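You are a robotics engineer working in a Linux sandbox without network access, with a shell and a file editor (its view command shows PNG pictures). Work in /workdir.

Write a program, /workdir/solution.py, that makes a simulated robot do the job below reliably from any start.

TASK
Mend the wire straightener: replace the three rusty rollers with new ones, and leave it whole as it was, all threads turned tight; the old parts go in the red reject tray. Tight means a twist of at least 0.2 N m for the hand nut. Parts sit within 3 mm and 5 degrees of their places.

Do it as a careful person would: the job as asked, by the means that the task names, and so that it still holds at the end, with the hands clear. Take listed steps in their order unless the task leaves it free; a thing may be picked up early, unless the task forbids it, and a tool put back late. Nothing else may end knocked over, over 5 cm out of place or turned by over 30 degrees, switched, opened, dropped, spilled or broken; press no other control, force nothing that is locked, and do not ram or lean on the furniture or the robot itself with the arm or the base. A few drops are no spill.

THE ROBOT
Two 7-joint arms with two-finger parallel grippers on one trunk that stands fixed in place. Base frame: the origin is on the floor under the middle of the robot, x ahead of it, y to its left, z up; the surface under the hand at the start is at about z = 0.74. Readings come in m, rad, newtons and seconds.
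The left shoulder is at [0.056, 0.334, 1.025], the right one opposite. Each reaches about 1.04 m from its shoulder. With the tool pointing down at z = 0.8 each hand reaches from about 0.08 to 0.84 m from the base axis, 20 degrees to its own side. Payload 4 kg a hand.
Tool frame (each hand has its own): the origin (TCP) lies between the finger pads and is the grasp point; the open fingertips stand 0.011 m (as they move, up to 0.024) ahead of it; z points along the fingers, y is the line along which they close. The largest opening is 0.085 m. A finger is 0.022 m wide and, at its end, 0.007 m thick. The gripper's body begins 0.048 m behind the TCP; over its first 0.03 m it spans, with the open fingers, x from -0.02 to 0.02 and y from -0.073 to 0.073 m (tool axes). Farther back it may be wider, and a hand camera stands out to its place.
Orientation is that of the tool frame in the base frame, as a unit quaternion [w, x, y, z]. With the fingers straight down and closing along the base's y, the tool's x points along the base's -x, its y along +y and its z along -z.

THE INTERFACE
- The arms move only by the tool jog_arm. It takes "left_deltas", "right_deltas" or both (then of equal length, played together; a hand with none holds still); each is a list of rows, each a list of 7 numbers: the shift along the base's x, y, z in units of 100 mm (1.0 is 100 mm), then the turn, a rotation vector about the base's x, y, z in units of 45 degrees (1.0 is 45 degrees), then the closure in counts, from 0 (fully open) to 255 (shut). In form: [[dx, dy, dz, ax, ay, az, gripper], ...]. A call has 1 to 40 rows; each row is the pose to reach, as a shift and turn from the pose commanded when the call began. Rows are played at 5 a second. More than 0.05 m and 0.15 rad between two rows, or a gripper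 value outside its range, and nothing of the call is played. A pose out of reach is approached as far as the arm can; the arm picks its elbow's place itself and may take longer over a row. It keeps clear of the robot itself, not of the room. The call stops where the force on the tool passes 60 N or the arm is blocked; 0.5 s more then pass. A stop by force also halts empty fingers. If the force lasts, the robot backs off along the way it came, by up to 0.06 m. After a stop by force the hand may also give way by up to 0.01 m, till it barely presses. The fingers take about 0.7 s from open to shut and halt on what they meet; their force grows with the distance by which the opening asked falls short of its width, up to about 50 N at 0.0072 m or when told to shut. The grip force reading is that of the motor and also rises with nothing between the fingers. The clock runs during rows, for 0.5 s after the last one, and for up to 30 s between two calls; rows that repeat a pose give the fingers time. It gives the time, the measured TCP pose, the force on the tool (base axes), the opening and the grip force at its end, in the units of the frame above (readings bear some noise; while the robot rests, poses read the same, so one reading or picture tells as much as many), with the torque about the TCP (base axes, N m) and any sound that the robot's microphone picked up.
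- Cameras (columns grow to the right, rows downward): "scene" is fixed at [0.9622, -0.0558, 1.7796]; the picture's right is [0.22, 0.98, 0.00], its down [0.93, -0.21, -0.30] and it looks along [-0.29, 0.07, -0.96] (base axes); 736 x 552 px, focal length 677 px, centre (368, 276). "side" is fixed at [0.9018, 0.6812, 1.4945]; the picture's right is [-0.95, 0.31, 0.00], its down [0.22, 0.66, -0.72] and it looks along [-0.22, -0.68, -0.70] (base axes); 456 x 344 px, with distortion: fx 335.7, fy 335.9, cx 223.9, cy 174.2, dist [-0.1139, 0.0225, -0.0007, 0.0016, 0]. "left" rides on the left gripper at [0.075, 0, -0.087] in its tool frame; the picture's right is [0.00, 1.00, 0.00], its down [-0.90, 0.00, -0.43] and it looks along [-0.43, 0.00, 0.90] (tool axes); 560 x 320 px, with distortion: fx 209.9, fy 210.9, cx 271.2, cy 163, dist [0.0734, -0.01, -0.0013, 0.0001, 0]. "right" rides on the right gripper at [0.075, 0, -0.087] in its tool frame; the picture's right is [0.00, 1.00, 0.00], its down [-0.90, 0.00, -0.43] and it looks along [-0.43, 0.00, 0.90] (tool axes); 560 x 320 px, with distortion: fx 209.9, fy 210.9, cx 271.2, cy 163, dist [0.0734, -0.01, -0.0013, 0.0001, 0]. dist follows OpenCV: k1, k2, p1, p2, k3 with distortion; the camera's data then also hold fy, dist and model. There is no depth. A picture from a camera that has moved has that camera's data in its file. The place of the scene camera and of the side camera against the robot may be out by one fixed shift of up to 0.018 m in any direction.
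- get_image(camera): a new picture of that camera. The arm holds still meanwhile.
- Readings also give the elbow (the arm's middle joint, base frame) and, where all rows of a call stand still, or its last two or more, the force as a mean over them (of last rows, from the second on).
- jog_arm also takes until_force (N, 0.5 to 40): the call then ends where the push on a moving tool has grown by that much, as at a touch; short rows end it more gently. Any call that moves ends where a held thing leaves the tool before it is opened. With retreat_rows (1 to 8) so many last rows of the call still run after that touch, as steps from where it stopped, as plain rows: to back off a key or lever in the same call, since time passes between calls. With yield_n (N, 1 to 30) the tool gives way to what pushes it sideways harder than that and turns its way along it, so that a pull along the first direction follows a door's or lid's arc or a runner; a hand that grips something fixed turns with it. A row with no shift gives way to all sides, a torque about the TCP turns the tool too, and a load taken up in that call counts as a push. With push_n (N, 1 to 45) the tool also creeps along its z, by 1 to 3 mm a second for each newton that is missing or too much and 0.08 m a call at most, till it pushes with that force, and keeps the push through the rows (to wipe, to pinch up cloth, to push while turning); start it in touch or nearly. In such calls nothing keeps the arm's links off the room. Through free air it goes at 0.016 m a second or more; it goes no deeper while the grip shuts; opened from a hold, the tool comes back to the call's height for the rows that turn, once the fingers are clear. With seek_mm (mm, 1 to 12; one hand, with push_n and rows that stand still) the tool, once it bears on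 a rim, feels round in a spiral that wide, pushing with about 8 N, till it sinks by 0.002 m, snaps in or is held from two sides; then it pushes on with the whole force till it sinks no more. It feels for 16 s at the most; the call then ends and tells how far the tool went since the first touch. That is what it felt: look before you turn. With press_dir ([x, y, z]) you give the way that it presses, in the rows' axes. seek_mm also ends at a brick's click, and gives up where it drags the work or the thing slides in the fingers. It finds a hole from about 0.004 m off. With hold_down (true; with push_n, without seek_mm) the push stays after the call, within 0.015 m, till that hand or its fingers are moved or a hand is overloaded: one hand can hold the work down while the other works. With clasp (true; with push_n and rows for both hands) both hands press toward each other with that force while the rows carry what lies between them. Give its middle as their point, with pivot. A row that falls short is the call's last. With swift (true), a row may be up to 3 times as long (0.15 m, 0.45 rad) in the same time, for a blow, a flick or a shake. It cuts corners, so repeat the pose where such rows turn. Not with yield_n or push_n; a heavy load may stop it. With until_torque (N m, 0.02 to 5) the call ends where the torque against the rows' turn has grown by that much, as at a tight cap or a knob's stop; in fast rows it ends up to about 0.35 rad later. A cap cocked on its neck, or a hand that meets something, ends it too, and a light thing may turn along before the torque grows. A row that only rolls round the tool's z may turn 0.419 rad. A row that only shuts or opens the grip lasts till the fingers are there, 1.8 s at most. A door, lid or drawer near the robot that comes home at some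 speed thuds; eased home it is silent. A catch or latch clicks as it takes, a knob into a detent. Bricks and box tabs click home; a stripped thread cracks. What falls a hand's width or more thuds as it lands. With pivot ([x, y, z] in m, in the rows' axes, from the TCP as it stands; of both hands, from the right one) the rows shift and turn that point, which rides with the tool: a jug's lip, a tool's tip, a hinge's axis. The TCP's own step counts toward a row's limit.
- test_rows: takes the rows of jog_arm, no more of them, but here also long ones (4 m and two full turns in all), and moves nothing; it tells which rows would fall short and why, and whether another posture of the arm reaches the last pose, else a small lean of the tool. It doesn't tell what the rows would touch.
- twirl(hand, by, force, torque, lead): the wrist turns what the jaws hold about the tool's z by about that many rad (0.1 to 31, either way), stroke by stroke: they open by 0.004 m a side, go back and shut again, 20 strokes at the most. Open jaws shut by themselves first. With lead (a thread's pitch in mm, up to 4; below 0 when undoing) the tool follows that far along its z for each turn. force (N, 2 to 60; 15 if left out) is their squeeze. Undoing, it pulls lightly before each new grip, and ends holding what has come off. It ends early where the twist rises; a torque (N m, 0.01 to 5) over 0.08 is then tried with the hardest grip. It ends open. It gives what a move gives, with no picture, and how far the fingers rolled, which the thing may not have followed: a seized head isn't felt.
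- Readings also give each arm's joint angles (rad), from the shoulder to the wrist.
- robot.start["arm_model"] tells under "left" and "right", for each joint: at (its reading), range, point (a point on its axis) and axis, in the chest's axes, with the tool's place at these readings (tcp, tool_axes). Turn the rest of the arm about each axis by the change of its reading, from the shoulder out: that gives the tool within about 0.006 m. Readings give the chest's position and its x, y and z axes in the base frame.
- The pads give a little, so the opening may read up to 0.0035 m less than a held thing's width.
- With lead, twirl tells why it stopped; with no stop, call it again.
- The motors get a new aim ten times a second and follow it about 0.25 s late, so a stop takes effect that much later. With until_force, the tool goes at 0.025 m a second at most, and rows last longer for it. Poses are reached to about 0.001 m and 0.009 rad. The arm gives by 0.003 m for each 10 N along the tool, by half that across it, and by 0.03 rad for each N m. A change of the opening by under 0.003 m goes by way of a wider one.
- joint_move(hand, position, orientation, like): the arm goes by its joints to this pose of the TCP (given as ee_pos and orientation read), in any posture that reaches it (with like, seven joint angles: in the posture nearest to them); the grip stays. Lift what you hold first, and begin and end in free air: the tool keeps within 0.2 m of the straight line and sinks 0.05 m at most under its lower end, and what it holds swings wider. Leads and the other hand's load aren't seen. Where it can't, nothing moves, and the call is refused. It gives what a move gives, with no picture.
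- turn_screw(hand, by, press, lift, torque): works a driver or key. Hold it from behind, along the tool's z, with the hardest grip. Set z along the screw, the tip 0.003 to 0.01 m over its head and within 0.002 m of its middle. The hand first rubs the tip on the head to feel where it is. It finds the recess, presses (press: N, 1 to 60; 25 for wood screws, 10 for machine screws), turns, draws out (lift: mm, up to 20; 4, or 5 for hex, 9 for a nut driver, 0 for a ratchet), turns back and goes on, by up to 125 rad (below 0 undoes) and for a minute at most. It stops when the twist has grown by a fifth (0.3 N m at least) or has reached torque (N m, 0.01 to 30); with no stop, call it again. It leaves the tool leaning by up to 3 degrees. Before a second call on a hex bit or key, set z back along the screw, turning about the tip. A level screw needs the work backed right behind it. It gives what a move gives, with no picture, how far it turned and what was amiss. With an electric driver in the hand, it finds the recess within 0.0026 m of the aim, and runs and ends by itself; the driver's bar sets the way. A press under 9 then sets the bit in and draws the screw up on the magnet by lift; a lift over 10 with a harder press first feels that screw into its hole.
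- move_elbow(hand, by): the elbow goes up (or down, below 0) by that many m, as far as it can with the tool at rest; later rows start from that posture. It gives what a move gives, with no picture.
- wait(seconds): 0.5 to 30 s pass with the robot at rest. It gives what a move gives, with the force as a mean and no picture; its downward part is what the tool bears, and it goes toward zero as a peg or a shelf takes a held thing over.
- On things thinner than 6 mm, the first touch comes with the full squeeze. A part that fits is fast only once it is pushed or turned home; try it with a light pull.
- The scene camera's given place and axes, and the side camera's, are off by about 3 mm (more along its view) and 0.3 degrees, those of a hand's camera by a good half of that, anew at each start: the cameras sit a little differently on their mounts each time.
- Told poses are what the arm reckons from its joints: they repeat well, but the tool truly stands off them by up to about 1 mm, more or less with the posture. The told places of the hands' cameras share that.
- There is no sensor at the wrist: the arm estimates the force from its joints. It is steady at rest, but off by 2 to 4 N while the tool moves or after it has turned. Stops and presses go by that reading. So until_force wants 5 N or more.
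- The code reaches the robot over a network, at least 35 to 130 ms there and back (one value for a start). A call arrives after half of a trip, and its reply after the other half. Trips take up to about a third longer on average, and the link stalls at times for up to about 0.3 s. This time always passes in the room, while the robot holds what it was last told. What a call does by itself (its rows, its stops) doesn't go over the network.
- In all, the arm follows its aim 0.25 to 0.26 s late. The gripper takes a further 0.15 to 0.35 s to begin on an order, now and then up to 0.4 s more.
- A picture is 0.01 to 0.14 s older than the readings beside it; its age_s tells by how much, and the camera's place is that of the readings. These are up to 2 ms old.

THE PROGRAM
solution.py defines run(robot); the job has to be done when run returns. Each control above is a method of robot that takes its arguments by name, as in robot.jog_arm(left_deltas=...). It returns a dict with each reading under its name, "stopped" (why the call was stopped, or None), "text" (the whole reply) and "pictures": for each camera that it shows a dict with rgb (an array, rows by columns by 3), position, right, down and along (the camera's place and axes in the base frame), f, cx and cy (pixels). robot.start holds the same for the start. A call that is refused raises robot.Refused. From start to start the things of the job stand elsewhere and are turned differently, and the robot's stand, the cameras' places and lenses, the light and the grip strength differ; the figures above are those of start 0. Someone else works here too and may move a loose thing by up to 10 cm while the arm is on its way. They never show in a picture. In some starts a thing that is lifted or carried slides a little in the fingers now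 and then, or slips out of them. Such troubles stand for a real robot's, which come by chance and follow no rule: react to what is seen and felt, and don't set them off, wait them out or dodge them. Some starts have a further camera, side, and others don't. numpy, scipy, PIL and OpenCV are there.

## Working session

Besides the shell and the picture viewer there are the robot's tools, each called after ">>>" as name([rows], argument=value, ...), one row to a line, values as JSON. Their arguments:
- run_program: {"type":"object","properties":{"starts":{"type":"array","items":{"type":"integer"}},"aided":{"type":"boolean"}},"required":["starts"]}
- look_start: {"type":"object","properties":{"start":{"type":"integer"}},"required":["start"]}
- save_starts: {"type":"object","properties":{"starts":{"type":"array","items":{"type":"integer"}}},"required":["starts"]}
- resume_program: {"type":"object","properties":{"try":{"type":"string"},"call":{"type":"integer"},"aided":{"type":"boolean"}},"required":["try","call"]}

Start 0 reads:
clock: 0.0
left_ee_pos: [0.515, 0.3582, 1.0059]
left_orientation: [0.0, -0.001, 1.0, 0.001]
left_force: [0.0, 0.0, 0.0]
left_ft_torque: [0.0, 0.0, 0.0]
left_gripper_width: 0.0853
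left_gripper_force: 0.0
left_joint angles: [-0.78, 0.81, -1.449, 1.48, 0.805, 1.545, 2.499]
left_elbow: [0.266, 0.5489, 1.319]
right_ee_pos: [0.4309, -0.1619, 1.0888]
right_orientation: [0.001, 0.0, 1.0, 0.001]
right_force: [0.0, 0.0, 0.0]
right_ft_torque: [0.0, 0.0, 0.0]
right_gripper_width: 0.0853
right_gripper_force: 0.0
right_joint angles: [-0.136, 0.311, -0.778, 1.443, 0.218, 1.473, 2.503]
right_elbow: [0.1828, -0.354, 1.4271]
chest position: [-0.0, 0.0, 1.0248]
chest axes: [[1.0, 0.0004, 0.0], [-0.0004, 1.0, 0.0], [0.0, 0.0, 1.0]]
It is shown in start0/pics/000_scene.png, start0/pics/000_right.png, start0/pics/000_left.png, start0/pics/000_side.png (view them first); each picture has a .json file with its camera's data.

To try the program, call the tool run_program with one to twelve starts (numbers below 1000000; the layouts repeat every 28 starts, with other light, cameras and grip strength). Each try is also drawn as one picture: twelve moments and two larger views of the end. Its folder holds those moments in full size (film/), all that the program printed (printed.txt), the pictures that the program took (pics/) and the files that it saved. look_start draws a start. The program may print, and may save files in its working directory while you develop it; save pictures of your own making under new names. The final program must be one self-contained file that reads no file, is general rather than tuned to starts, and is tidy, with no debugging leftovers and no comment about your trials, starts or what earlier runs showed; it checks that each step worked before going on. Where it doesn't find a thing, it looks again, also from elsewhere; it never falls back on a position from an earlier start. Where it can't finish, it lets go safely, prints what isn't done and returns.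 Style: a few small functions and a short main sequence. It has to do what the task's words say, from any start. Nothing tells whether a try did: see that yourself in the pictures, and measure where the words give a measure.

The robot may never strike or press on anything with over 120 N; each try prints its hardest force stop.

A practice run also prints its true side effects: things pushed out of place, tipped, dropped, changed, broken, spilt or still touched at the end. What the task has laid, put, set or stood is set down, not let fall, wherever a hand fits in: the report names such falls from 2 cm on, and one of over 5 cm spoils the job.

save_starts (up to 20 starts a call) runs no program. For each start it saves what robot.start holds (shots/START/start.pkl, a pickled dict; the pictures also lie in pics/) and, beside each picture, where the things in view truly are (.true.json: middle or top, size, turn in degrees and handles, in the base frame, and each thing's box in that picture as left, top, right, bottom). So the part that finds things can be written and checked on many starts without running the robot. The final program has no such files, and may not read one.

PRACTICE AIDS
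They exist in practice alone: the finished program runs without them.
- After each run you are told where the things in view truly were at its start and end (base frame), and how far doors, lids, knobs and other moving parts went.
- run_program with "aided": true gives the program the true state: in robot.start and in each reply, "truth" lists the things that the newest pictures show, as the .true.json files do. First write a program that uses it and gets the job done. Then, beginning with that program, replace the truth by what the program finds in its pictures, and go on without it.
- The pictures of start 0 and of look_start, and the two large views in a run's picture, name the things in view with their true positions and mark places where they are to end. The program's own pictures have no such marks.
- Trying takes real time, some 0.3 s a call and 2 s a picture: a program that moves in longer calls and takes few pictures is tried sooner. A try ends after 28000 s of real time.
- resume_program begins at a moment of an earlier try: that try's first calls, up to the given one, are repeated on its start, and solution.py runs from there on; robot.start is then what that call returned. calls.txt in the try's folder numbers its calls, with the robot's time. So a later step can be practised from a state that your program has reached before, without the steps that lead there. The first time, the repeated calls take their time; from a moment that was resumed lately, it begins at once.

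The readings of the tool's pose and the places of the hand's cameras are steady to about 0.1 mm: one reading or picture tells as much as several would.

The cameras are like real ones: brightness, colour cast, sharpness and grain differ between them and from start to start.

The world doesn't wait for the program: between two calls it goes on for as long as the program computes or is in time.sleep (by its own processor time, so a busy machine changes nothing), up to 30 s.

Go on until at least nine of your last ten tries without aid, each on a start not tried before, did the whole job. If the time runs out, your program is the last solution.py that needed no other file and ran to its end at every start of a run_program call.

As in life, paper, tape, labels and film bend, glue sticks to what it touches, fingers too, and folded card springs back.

```bash
cd /workdir; ls -laR . | head -50; nproc; free -g; python3 -c "import cv2, numpy, scipy; print(cv2.__version__, numpy.__version__, scipy.__version__)"; pip list 2>/dev/null | head -80
```

```text
.:
total 16
drwxr-xr-x  4 agent agent 4096 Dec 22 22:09 .
drwxr-xr-x 22 root  root  4096 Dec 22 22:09 ..
drwxr-xr-x  2 agent agent 4096 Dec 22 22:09 pics
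drwxr-xr-x  3 agent agent 4096 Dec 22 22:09 start0

./pics:
total 8
drwxr-xr-x 2 agent agent 4096 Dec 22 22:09 .
drwxr-xr-x 4 agent agent 4096 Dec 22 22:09 ..

./start0:
total 12
drwxr-xr-x 3 agent agent 4096 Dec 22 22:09 .
drwxr-xr-x 4 agent agent 4096 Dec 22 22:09 ..
drwxr-xr-x 2 agent agent 4096 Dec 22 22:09 pics

./start0/pics:
total 1152
drwxr-xr-x 2 agent agent   4096 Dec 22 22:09 .
drwxr-xr-x 3 agent agent   4096 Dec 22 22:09 ..
-rw-r--r-- 1 agent agent    268 Jan  1  1970 000_left.json
-rw-r--r-- 1 agent agent 217447 Jan  1  1970 000_left.png
-rw-r--r-- 1 agent agent    272 Jan  1  1970 000_right.json
-rw-r--r-- 1 agent agent 244196 Jan  1  1970 000_right.png
-rw-r--r-- 1 agent agent    197 Jan  1  1970 000_scene.json
-rw-r--r-- 1 agent agent 470624 Jan  1  1970 000_scene.png
-rw-r--r-- 1 agent agent    277 Jan  1  1970 000_side.json
-rw-r--r-- 1 agent agent 216313 Jan  1  1970 000_side.png
2
               total        used        free      shared  buff/cache   available
Mem:               3           0           3           0           0           3
Swap:              0           0           0
4.12.0 2.3.5 1.16.1
```

View /workdir/start0/pics/000_scene.png

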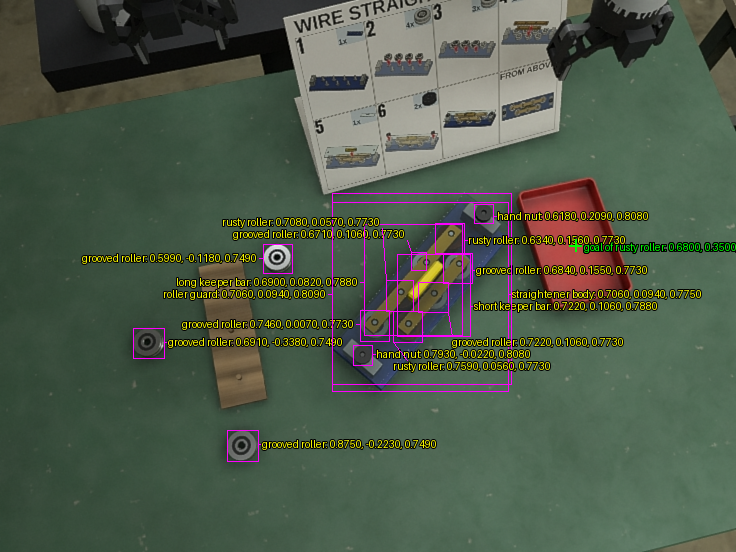

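View /workdir/start0/pics/000_right.png

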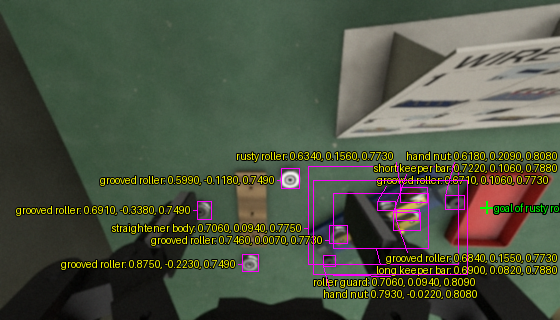

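View /workdir/start0/pics/000_left.png

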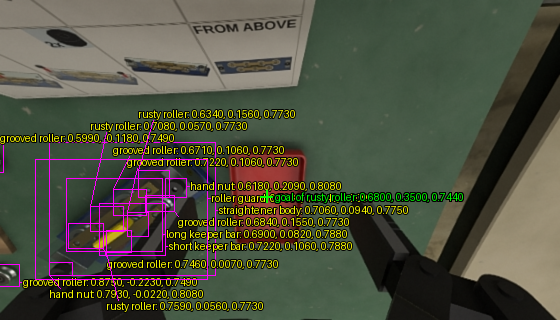

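View /workdir/start0/pics/000_side.png

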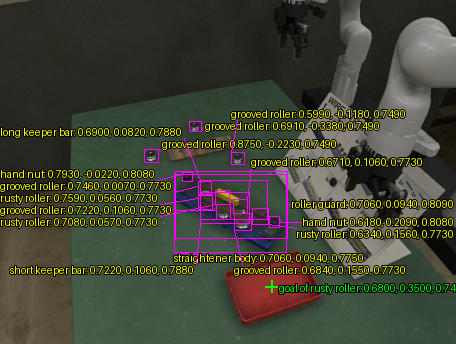

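>>> save_starts(starts=[0,1,2,3,4,5,6,7,8,9,10,11,12,13,14,15,16,17,18,19])

```text
shots/0: start.pkl, pics/000_scene.true.json, pics/000_right.true.json, pics/000_left.true.json, pics/000_side.true.json
shots/1: start.pkl, pics/000_scene.true.json, pics/000_right.true.json, pics/000_left.true.json, pics/000_side.true.json
shots/2: start.pkl, pics/000_scene.true.json, pics/000_right.true.json, pics/000_left.true.json, pics/000_side.true.json
shots/3: start.pkl, pics/000_scene.true.json, pics/000_right.true.json, pics/000_left.true.json, pics/000_side.true.json
shots/4: start.pkl, pics/000_scene.true.json, pics/000_right.true.json, pics/000_left.true.json, pics/000_side.true.json
shots/5: start.pkl, pics/000_scene.true.json, pics/000_right.true.json, pics/000_left.true.json, pics/000_side.true.json
shots/6: start.pkl, pics/000_scene.true.json, pics/000_right.true.json, pics/000_left.true.json, pics/000_side.true.json
shots/7: start.pkl, pics/000_scene.true.json, pics/000_right.true.json, pics/000_left.true.json, pics/000_side.true.json
shots/8: start.pkl, pics/000_scene.true.json, pics/000_right.true.json, pics/000_left.true.json, pics/000_side.true.json
shots/9: start.pkl, pics/000_scene.true.json, pics/000_right.true.json, pics/000_left.true.json, pics/000_side.true.json
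shots/10: start.pkl, pics/000_scene.true.json, pics/000_right.true.json, pics/000_left.true.json, pics/000_side.true.json
shots/11: start.pkl, pics/000_scene.true.json, pics/000_right.true.json, pics/000_left.true.json, pics/000_side.true.json
shots/12: start.pkl, pics/000_scene.true.json, pics/000_right.true.json, pics/000_left.true.json, pics/000_side.true.json
shots/13: start.pkl, pics/000_scene.true.json, pics/000_right.true.json, pics/000_left.true.json, pics/000_side.true.json
shots/14: start.pkl, pics/000_scene.true.json, pics/000_right.true.json, pics/000_left.true.json, pics/000_side.true.json
shots/15: start.pkl, pics/000_scene.true.json, pics/000_right.true.json, pics/000_left.true.json, pics/000_side.true.json
shots/16: start.pkl, pics/000_scene.true.json, pics/000_right.true.json, pics/000_left.true.json, pics/000_side.true.json
shots/17: start.pkl, pics/000_scene.true.json, pics/000_right.true.json, pics/000_left.true.json, pics/000_side.true.json
shots/18: start.pkl, pics/000_scene.true.json, pics/000_right.true.json, pics/000_left.true.json, pics/000_side.true.json
shots/19: start.pkl, pics/000_scene.true.json, pics/000_right.true.json, pics/000_left.true.json, pics/000_side.true.json
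```

```bash
cd /workdir; ls -R shots | head -40; cat start0/pics/*.json; echo; cat shots/0/pics/*scene*.true.json
```

```text
shots:
0
1
10
11
12
13
14
15
16
17
18
19
2
3
4
5
6
7
8
9

shots/0:
pics
start.pkl

shots/0/pics:
000_left.json
000_left.png
000_left.true.json
000_right.json
000_right.png
000_right.true.json
000_scene.json
000_scene.png
000_scene.true.json
000_side.json
000_side.png
000_side.true.json

{"position": [0.4404, 0.3587, 1.0945], "right": [-0.0017, 1.0, 0.0015], "down": [0.9029, 0.0008, 0.43], "along": [0.43, 0.0021, -0.9029], "f": 209.9, "cx": 271.2, "cy": 163.0, "fy": 210.9, "dist": [0.0734, -0.01, -0.0013, 0.0001, 0], "model": "radial", "age_s": 0.098}{"position": [0.3552, -0.1624, 1.1768], "right": [0.0001, 1.0, 0.001], "down": [0.9019, -0.0005, 0.4321], "along": [0.4321, 0.0009, -0.9019], "f": 209.9, "cx": 271.2, "cy": 163.0, "fy": 210.9, "dist": [0.0734, -0.01, -0.0013, 0.0001, 0], "model": "radial", "age_s": 0.097}{"position": [0.9622, -0.0558, 1.7796], "right": [0.2206, 0.9754, 0.0], "down": [0.9317, -0.2107, -0.2957], "along": [-0.2884, 0.0652, -0.9553], "f": 677.0, "cx": 368.0, "cy": 276.0, "age_s": 0.12}{"position": [0.9018, 0.6812, 1.4945], "right": [-0.9496, 0.3135, 0.0], "down": [0.2187, 0.6626, -0.7163], "along": [-0.2245, -0.6802, -0.6978], "f": 335.7, "cx": 223.9, "cy": 174.2, "fy": 335.9, "dist": [-0.1139, 0.0225, -0.0007, 0.0016, 0], "model": "radial", "age_s": 0.106}
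{"time_s": 0.0, "things": [{"name": "straightener body", "centre": [0.706, 0.094, 0.775], "size": [0.32, 0.1, 0.071], "yaw": 127.0, "tilt": 0, "foot_top_z": [0.74, 0.811], "box": [332, 202, 508, 391]}, {"name": "grooved roller", "centre": [0.746, 0.007, 0.773], "size": [0.044, 0.044, 0.018], "yaw": 127.0, "tilt": 0, "foot_top_z": [0.764, 0.782], "box": [360, 310, 389, 341]}, {"name": "grooved roller", "centre": [0.875, -0.223, 0.749], "size": [0.044, 0.044, 0.018], "yaw": 129.0, "tilt": 0, "foot_top_z": [0.74, 0.758], "box": [227, 430, 258, 461]}, {"name": "grooved roller", "centre": [0.691, -0.338, 0.749], "size": [0.044, 0.044, 0.018], "yaw": -117.0, "tilt": 0, "foot_top_z": [0.74, 0.758], "box": [133, 328, 164, 358]}, {"name": "grooved roller", "centre": [0.722, 0.106, 0.773], "size": [0.044, 0.044, 0.018], "yaw": 127.0, "tilt": 0, "foot_top_z": [0.764, 0.782], "box": [418, 282, 448, 312]}, {"name": "grooved roller", "centre": [0.671, 0.106, 0.773], "size": [0.044, 0.044, 0.018], "yaw": 127.0, "tilt": 0, "foot_top_z": [0.764, 0.782], "box": [411, 252, 426, 270]}, {"name": "grooved roller", "centre": [0.684, 0.155, 0.773], "size": [0.044, 0.044, 0.018], "yaw": 127.0, "tilt": 0, "foot_top_z": [0.764, 0.782], "box": [443, 253, 472, 283]}, {"name": "grooved roller", "centre": [0.599, -0.118, 0.749], "size": [0.044, 0.044, 0.018], "yaw": 29.0, "tilt": 0, "foot_top_z": [0.74, 0.758], "box": [263, 244, 292, 273]}, {"name": "long keeper bar", "centre": [0.69, 0.082, 0.788], "size": [0.214, 0.02, 0.012], "yaw": 127.0, "tilt": 0, "foot_top_z": [0.782, 0.794], "box": [364, 224, 462, 335]}, {"name": "short keeper bar", "centre": [0.722, 0.106, 0.788], "size": [0.152, 0.02, 0.012], "yaw": 127.0, "tilt": 0, "foot_top_z": [0.782, 0.794], "box": [397, 254, 470, 336]}, {"name": "roller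 guard", "centre": [0.706, 0.094, 0.809], "size": [0.32, 0.092, 0.029], "yaw": 127.0, "tilt": 0, "foot_top_z": [0.795, 0.824], "box": [332, 193, 511, 384]}, {"name": "hand nut", "centre": [0.793, -0.022, 0.808], "size": [0.027, 0.027, 0.016], "yaw": 127.0, "tilt": 0, "foot_top_z": [0.8, 0.816], "box": [353, 345, 372, 365]}, {"name": "hand nut", "centre": [0.618, 0.209, 0.808], "size": [0.027, 0.027, 0.016], "yaw": 127.0, "tilt": 0, "foot_top_z": [0.8, 0.816], "box": [474, 204, 493, 223]}, {"name": "rusty roller", "centre": [0.759, 0.056, 0.773], "size": [0.044, 0.044, 0.018], "yaw": 127.0, "tilt": 0, "foot_top_z": [0.764, 0.782], "box": [393, 311, 422, 342]}, {"name": "rusty roller", "centre": [0.708, 0.057, 0.773], "size": [0.044, 0.044, 0.018], "yaw": 127.0, "tilt": 0, "foot_top_z": [0.764, 0.782], "box": [386, 280, 413, 311]}, {"name": "rusty roller", "centre": [0.634, 0.156, 0.773], "size": [0.044, 0.044, 0.018], "yaw": 127.0, "tilt": 0, "foot_top_z": [0.764, 0.782], "box": [435, 223, 464, 253]}]}
```

>>> save_starts(starts=[20,21,22,23,24,25,26,27,28,29,30,31,32,33,34,35,36,37,38,39])

```text
shots/20: start.pkl, pics/000_scene.true.json, pics/000_right.true.json, pics/000_left.true.json, pics/000_side.true.json
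shots/21: start.pkl, pics/000_scene.true.json, pics/000_right.true.json, pics/000_left.true.json, pics/000_side.true.json
shots/22: start.pkl, pics/000_scene.true.json, pics/000_right.true.json, pics/000_left.true.json, pics/000_side.true.json
shots/23: start.pkl, pics/000_scene.true.json, pics/000_right.true.json, pics/000_left.true.json, pics/000_side.true.json
shots/24: start.pkl, pics/000_scene.true.json, pics/000_right.true.json, pics/000_left.true.json, pics/000_side.true.json
shots/25: start.pkl, pics/000_scene.true.json, pics/000_right.true.json, pics/000_left.true.json, pics/000_side.true.json
shots/26: start.pkl, pics/000_scene.true.json, pics/000_right.true.json, pics/000_left.true.json, pics/000_side.true.json
shots/27: start.pkl, pics/000_scene.true.json, pics/000_right.true.json, pics/000_left.true.json, pics/000_side.true.json
shots/28: start.pkl, pics/000_scene.true.json, pics/000_right.true.json, pics/000_left.true.json, pics/000_side.true.json
shots/29: start.pkl, pics/000_scene.true.json, pics/000_right.true.json, pics/000_left.true.json, pics/000_side.true.json
shots/30: start.pkl, pics/000_scene.true.json, pics/000_right.true.json, pics/000_left.true.json, pics/000_side.true.json
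shots/31: start.pkl, pics/000_scene.true.json, pics/000_right.true.json, pics/000_left.true.json, pics/000_side.true.json
shots/32: start.pkl, pics/000_scene.true.json, pics/000_right.true.json, pics/000_left.true.json, pics/000_side.true.json
shots/33: start.pkl, pics/000_scene.true.json, pics/000_right.true.json, pics/000_left.true.json, pics/000_side.true.json
shots/34: start.pkl, pics/000_scene.true.json, pics/000_right.true.json, pics/000_left.true.json, pics/000_side.true.json
shots/35: start.pkl, pics/000_scene.true.json, pics/000_right.true.json, pics/000_left.true.json, pics/000_side.true.json
shots/36: start.pkl, pics/000_scene.true.json, pics/000_right.true.json, pics/000_left.true.json, pics/000_side.true.json
shots/37: start.pkl, pics/000_scene.true.json, pics/000_right.true.json, pics/000_left.true.json, pics/000_side.true.json
shots/38: start.pkl, pics/000_scene.true.json, pics/000_right.true.json, pics/000_left.true.json, pics/000_side.true.json
shots/39: start.pkl, pics/000_scene.true.json, pics/000_right.true.json, pics/000_left.true.json, pics/000_side.true.json
```

```bash
cd /workdir; mkdir -p v; cat > t.py <<'E'
import pickle, numpy as np
from PIL import Image
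s=pickle.load(open('shots/0/start.pkl','rb'))
for k,v in s.items():
    if k=='pictures':
        for c,p in v.items(): print(c,{a:(b if a!='rgb' else b.shape) for a,b in p.items()})
    else: print(k,repr(v))
im=Image.open('shots/0/pics/000_scene.png')
im.crop((270,0,580,210)).resize((1550,1050),Image.LANCZOS).save('v/a.png')
im.crop((310,180,540,400)).resize((1150,1100),Image.LANCZOS).save('v/b.png')
W=Image.new('RGB',(736*3,552*3))
for i in range(9): W.paste(Image.open(f'shots/{i+1}/pics/000_scene.png'),(736*(i%3),552*(i//3)))
W.save('v/c.png')
E
python3 t.py
```

```text
stopped None
text 'clock: 0.0\nleft_ee_pos: [0.515, 0.3582, 1.0059]\nleft_orientation: [0.0, -0.001, 1.0, 0.001]\nleft_force: [0.0, 0.0, 0.0]\nleft_ft_torque: [0.0, 0.0, 0.0]\nleft_gripper_width: 0.0853\nleft_gripper_force: 0.0\nleft_joint angles: [-0.78, 0.81, -1.449, 1.48, 0.805, 1.545, 2.499]\nleft_elbow: [0.266, 0.5489, 1.319]\nright_ee_pos: [0.4309, -0.1619, 1.0888]\nright_orientation: [0.001, 0.0, 1.0, 0.001]\nright_force: [0.0, 0.0, 0.0]\nright_ft_torque: [0.0, 0.0, 0.0]\nright_gripper_width: 0.0853\nright_gripper_force: 0.0\nright_joint angles: [-0.136, 0.311, -0.778, 1.443, 0.218, 1.473, 2.503]\nright_elbow: [0.1828, -0.354, 1.4271]\nchest position: [-0.0, 0.0, 1.0248]\nchest axes: [[1.0, 0.0004, 0.0], [-0.0004, 1.0, 0.0], [0.0, 0.0, 1.0]]'
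clock 0.0
left_ee_pos [0.515, 0.3582, 1.0059]
left_orientation [0.0, -0.001, 1.0, 0.001]
left_force [0.0, 0.0, 0.0]
left_ft_torque [0.0, 0.0, 0.0]
left_gripper_width 0.0853
left_gripper_force 0.0
left_joint angles [-0.78, 0.81, -1.449, 1.48, 0.805, 1.545, 2.499]
left_elbow [0.266, 0.5489, 1.319]
right_ee_pos [0.4309, -0.1619, 1.0888]
right_orientation [0.001, 0.0, 1.0, 0.001]
right_force [0.0, 0.0, 0.0]
right_ft_torque [0.0, 0.0, 0.0]
right_gripper_width 0.0853
right_gripper_force 0.0
right_joint angles [-0.136, 0.311, -0.778, 1.443, 0.218, 1.473, 2.503]
right_elbow [0.1828, -0.354, 1.4271]
chest position [-0.0, 0.0, 1.0248]
chest axes [[1.0, 0.0004, 0.0], [-0.0004, 1.0, 0.0], [0.0, 0.0, 1.0]]
scene {'position': array([ 0.9622, -0.0558,  1.7796]), 'right': array([0.2206, 0.9754, 0.    ]), 'down': array([ 0.9317, -0.2107, -0.2957]), 'along': array([-0.2884,  0.0652, -0.9553]), 'f': 677.0, 'cx': 368.0, 'cy': 276.0, 'age_s': 0.12, 'rgb': (552, 736, 3)}
right {'position': array([ 0.3552, -0.1624,  1.1768]), 'right': array([1.e-04, 1.e+00, 1.e-03]), 'down': array([ 9.019e-01, -5.000e-04,  4.321e-01]), 'along': array([ 4.321e-01,  9.000e-04, -9.019e-01]), 'f': 209.9, 'cx': 271.2, 'cy': 163.0, 'fy': 210.9, 'dist': array([ 0.0734, -0.01  , -0.0013,  0.0001,  0.    ]), 'model': 'radial', 'age_s': 0.097, 'rgb': (320, 560, 3)}
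left {'position': array([0.4404, 0.3587, 1.0945]), 'right': array([-0.0017,  1.    ,  0.0015]), 'down': array([9.029e-01, 8.000e-04, 4.300e-01]), 'along': array([ 0.43  ,  0.0021, -0.9029]), 'f': 209.9, 'cx': 271.2, 'cy': 163.0, 'fy': 210.9, 'dist': array([ 0.0734, -0.01  , -0.0013,  0.0001,  0.    ]), 'model': 'radial', 'age_s': 0.098, 'rgb': (320, 560, 3)}
side {'position': array([0.9018, 0.6812, 1.4945]), 'right': array([-0.9496,  0.3135,  0.    ]), 'down': array([ 0.2187,  0.6626, -0.7163]), 'along': array([-0.2245, -0.6802, -0.6978]), 'f': 335.7, 'cx': 223.9, 'cy': 174.2, 'fy': 335.9, 'dist': array([-0.1139,  0.0225, -0.0007,  0.0016,  0.    ]), 'model': 'radial', 'age_s': 0.106, 'rgb': (344, 456, 3)}
arm_model {'left': {'at': [-0.78051, 0.81053, -1.44793, 1.48091, 0.80442, 1.54479, 2.49966], 'range': [[-3.05433, 3.05433], [-2.19911, 2.19911], [-3.05433, 3.05433], [0.03491, 2.53073], [-3.05433, 3.05433], [-2.04204, 2.04204], [-3.05433, 3.05433]], 'point': [[0.06, 0.33, -0.1284], [0.0562, 0.3338, 0.0], [0.1601, 0.4456, 0.145], [0.2658, 0.5493, 0.2945], [0.4304, 0.4211, 0.2936], [0.5152, 0.3577, 0.2907], [0.5151, 0.3578, 0.1233]], 'axis': [[0.0, 0.0, -1.0], [-0.7037, 0.7105, 0.0], [0.5149, 0.5099, 0.6891], [0.3997, 0.5683, -0.7192], [0.8015, -0.5974, -0.0266], [0.5976, 0.8018, 0.0013], [0.0003, 0.0014, -1.0]], 'slides': [False, False, False, False, False, False, False], 'tcp': [0.5152, 0.358, -0.0188], 'tool_axes': [[-1.0, -0.0015, -0.0003], [-0.0015, 1.0, 0.0014], [0.0003, 0.0014, -1.0]]}, 'right': {'at': [-0.13631, 0.31102, -0.77772, 1.44286, 0.21799, 1.47341, 2.5035], 'range': [[-3.05433, 3.05433], [-2.19911, 2.19911], [-3.05433, 3.05433], [0.03491, 2.53073], [-3.05433, 3.05433], [-2.04204, 2.04204], [-3.05433, 3.05433]], 'point': [[0.06, -0.33, -0.1284], [0.0593,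 -0.3353, 0.0], [0.1222, -0.3504, 0.2003], [0.1824, -0.3541, 0.4019], [0.3455, -0.2254, 0.3835], [0.4301, -0.1625, 0.3735], [0.4304, -0.1622, 0.206]], 'axis': [[0.0, 0.0, 1.0], [0.1359, 0.9907, 0.0], [-0.3032, 0.0416, -0.952], [-0.565, 0.7966, 0.2147], [-0.7998, -0.5928, 0.0949], [-0.5955, 0.8033, -0.0006], [-0.0023, -0.001, 1.0]], 'slides': [False, False, False, False, False, False, False], 'tcp': [0.4307, -0.162, 0.064], 'tool_axes': [[-1.0, 0.0002, -0.0023], [0.0002, 1.0, 0.001], [0.0023, 0.001, -1.0]]}}
```

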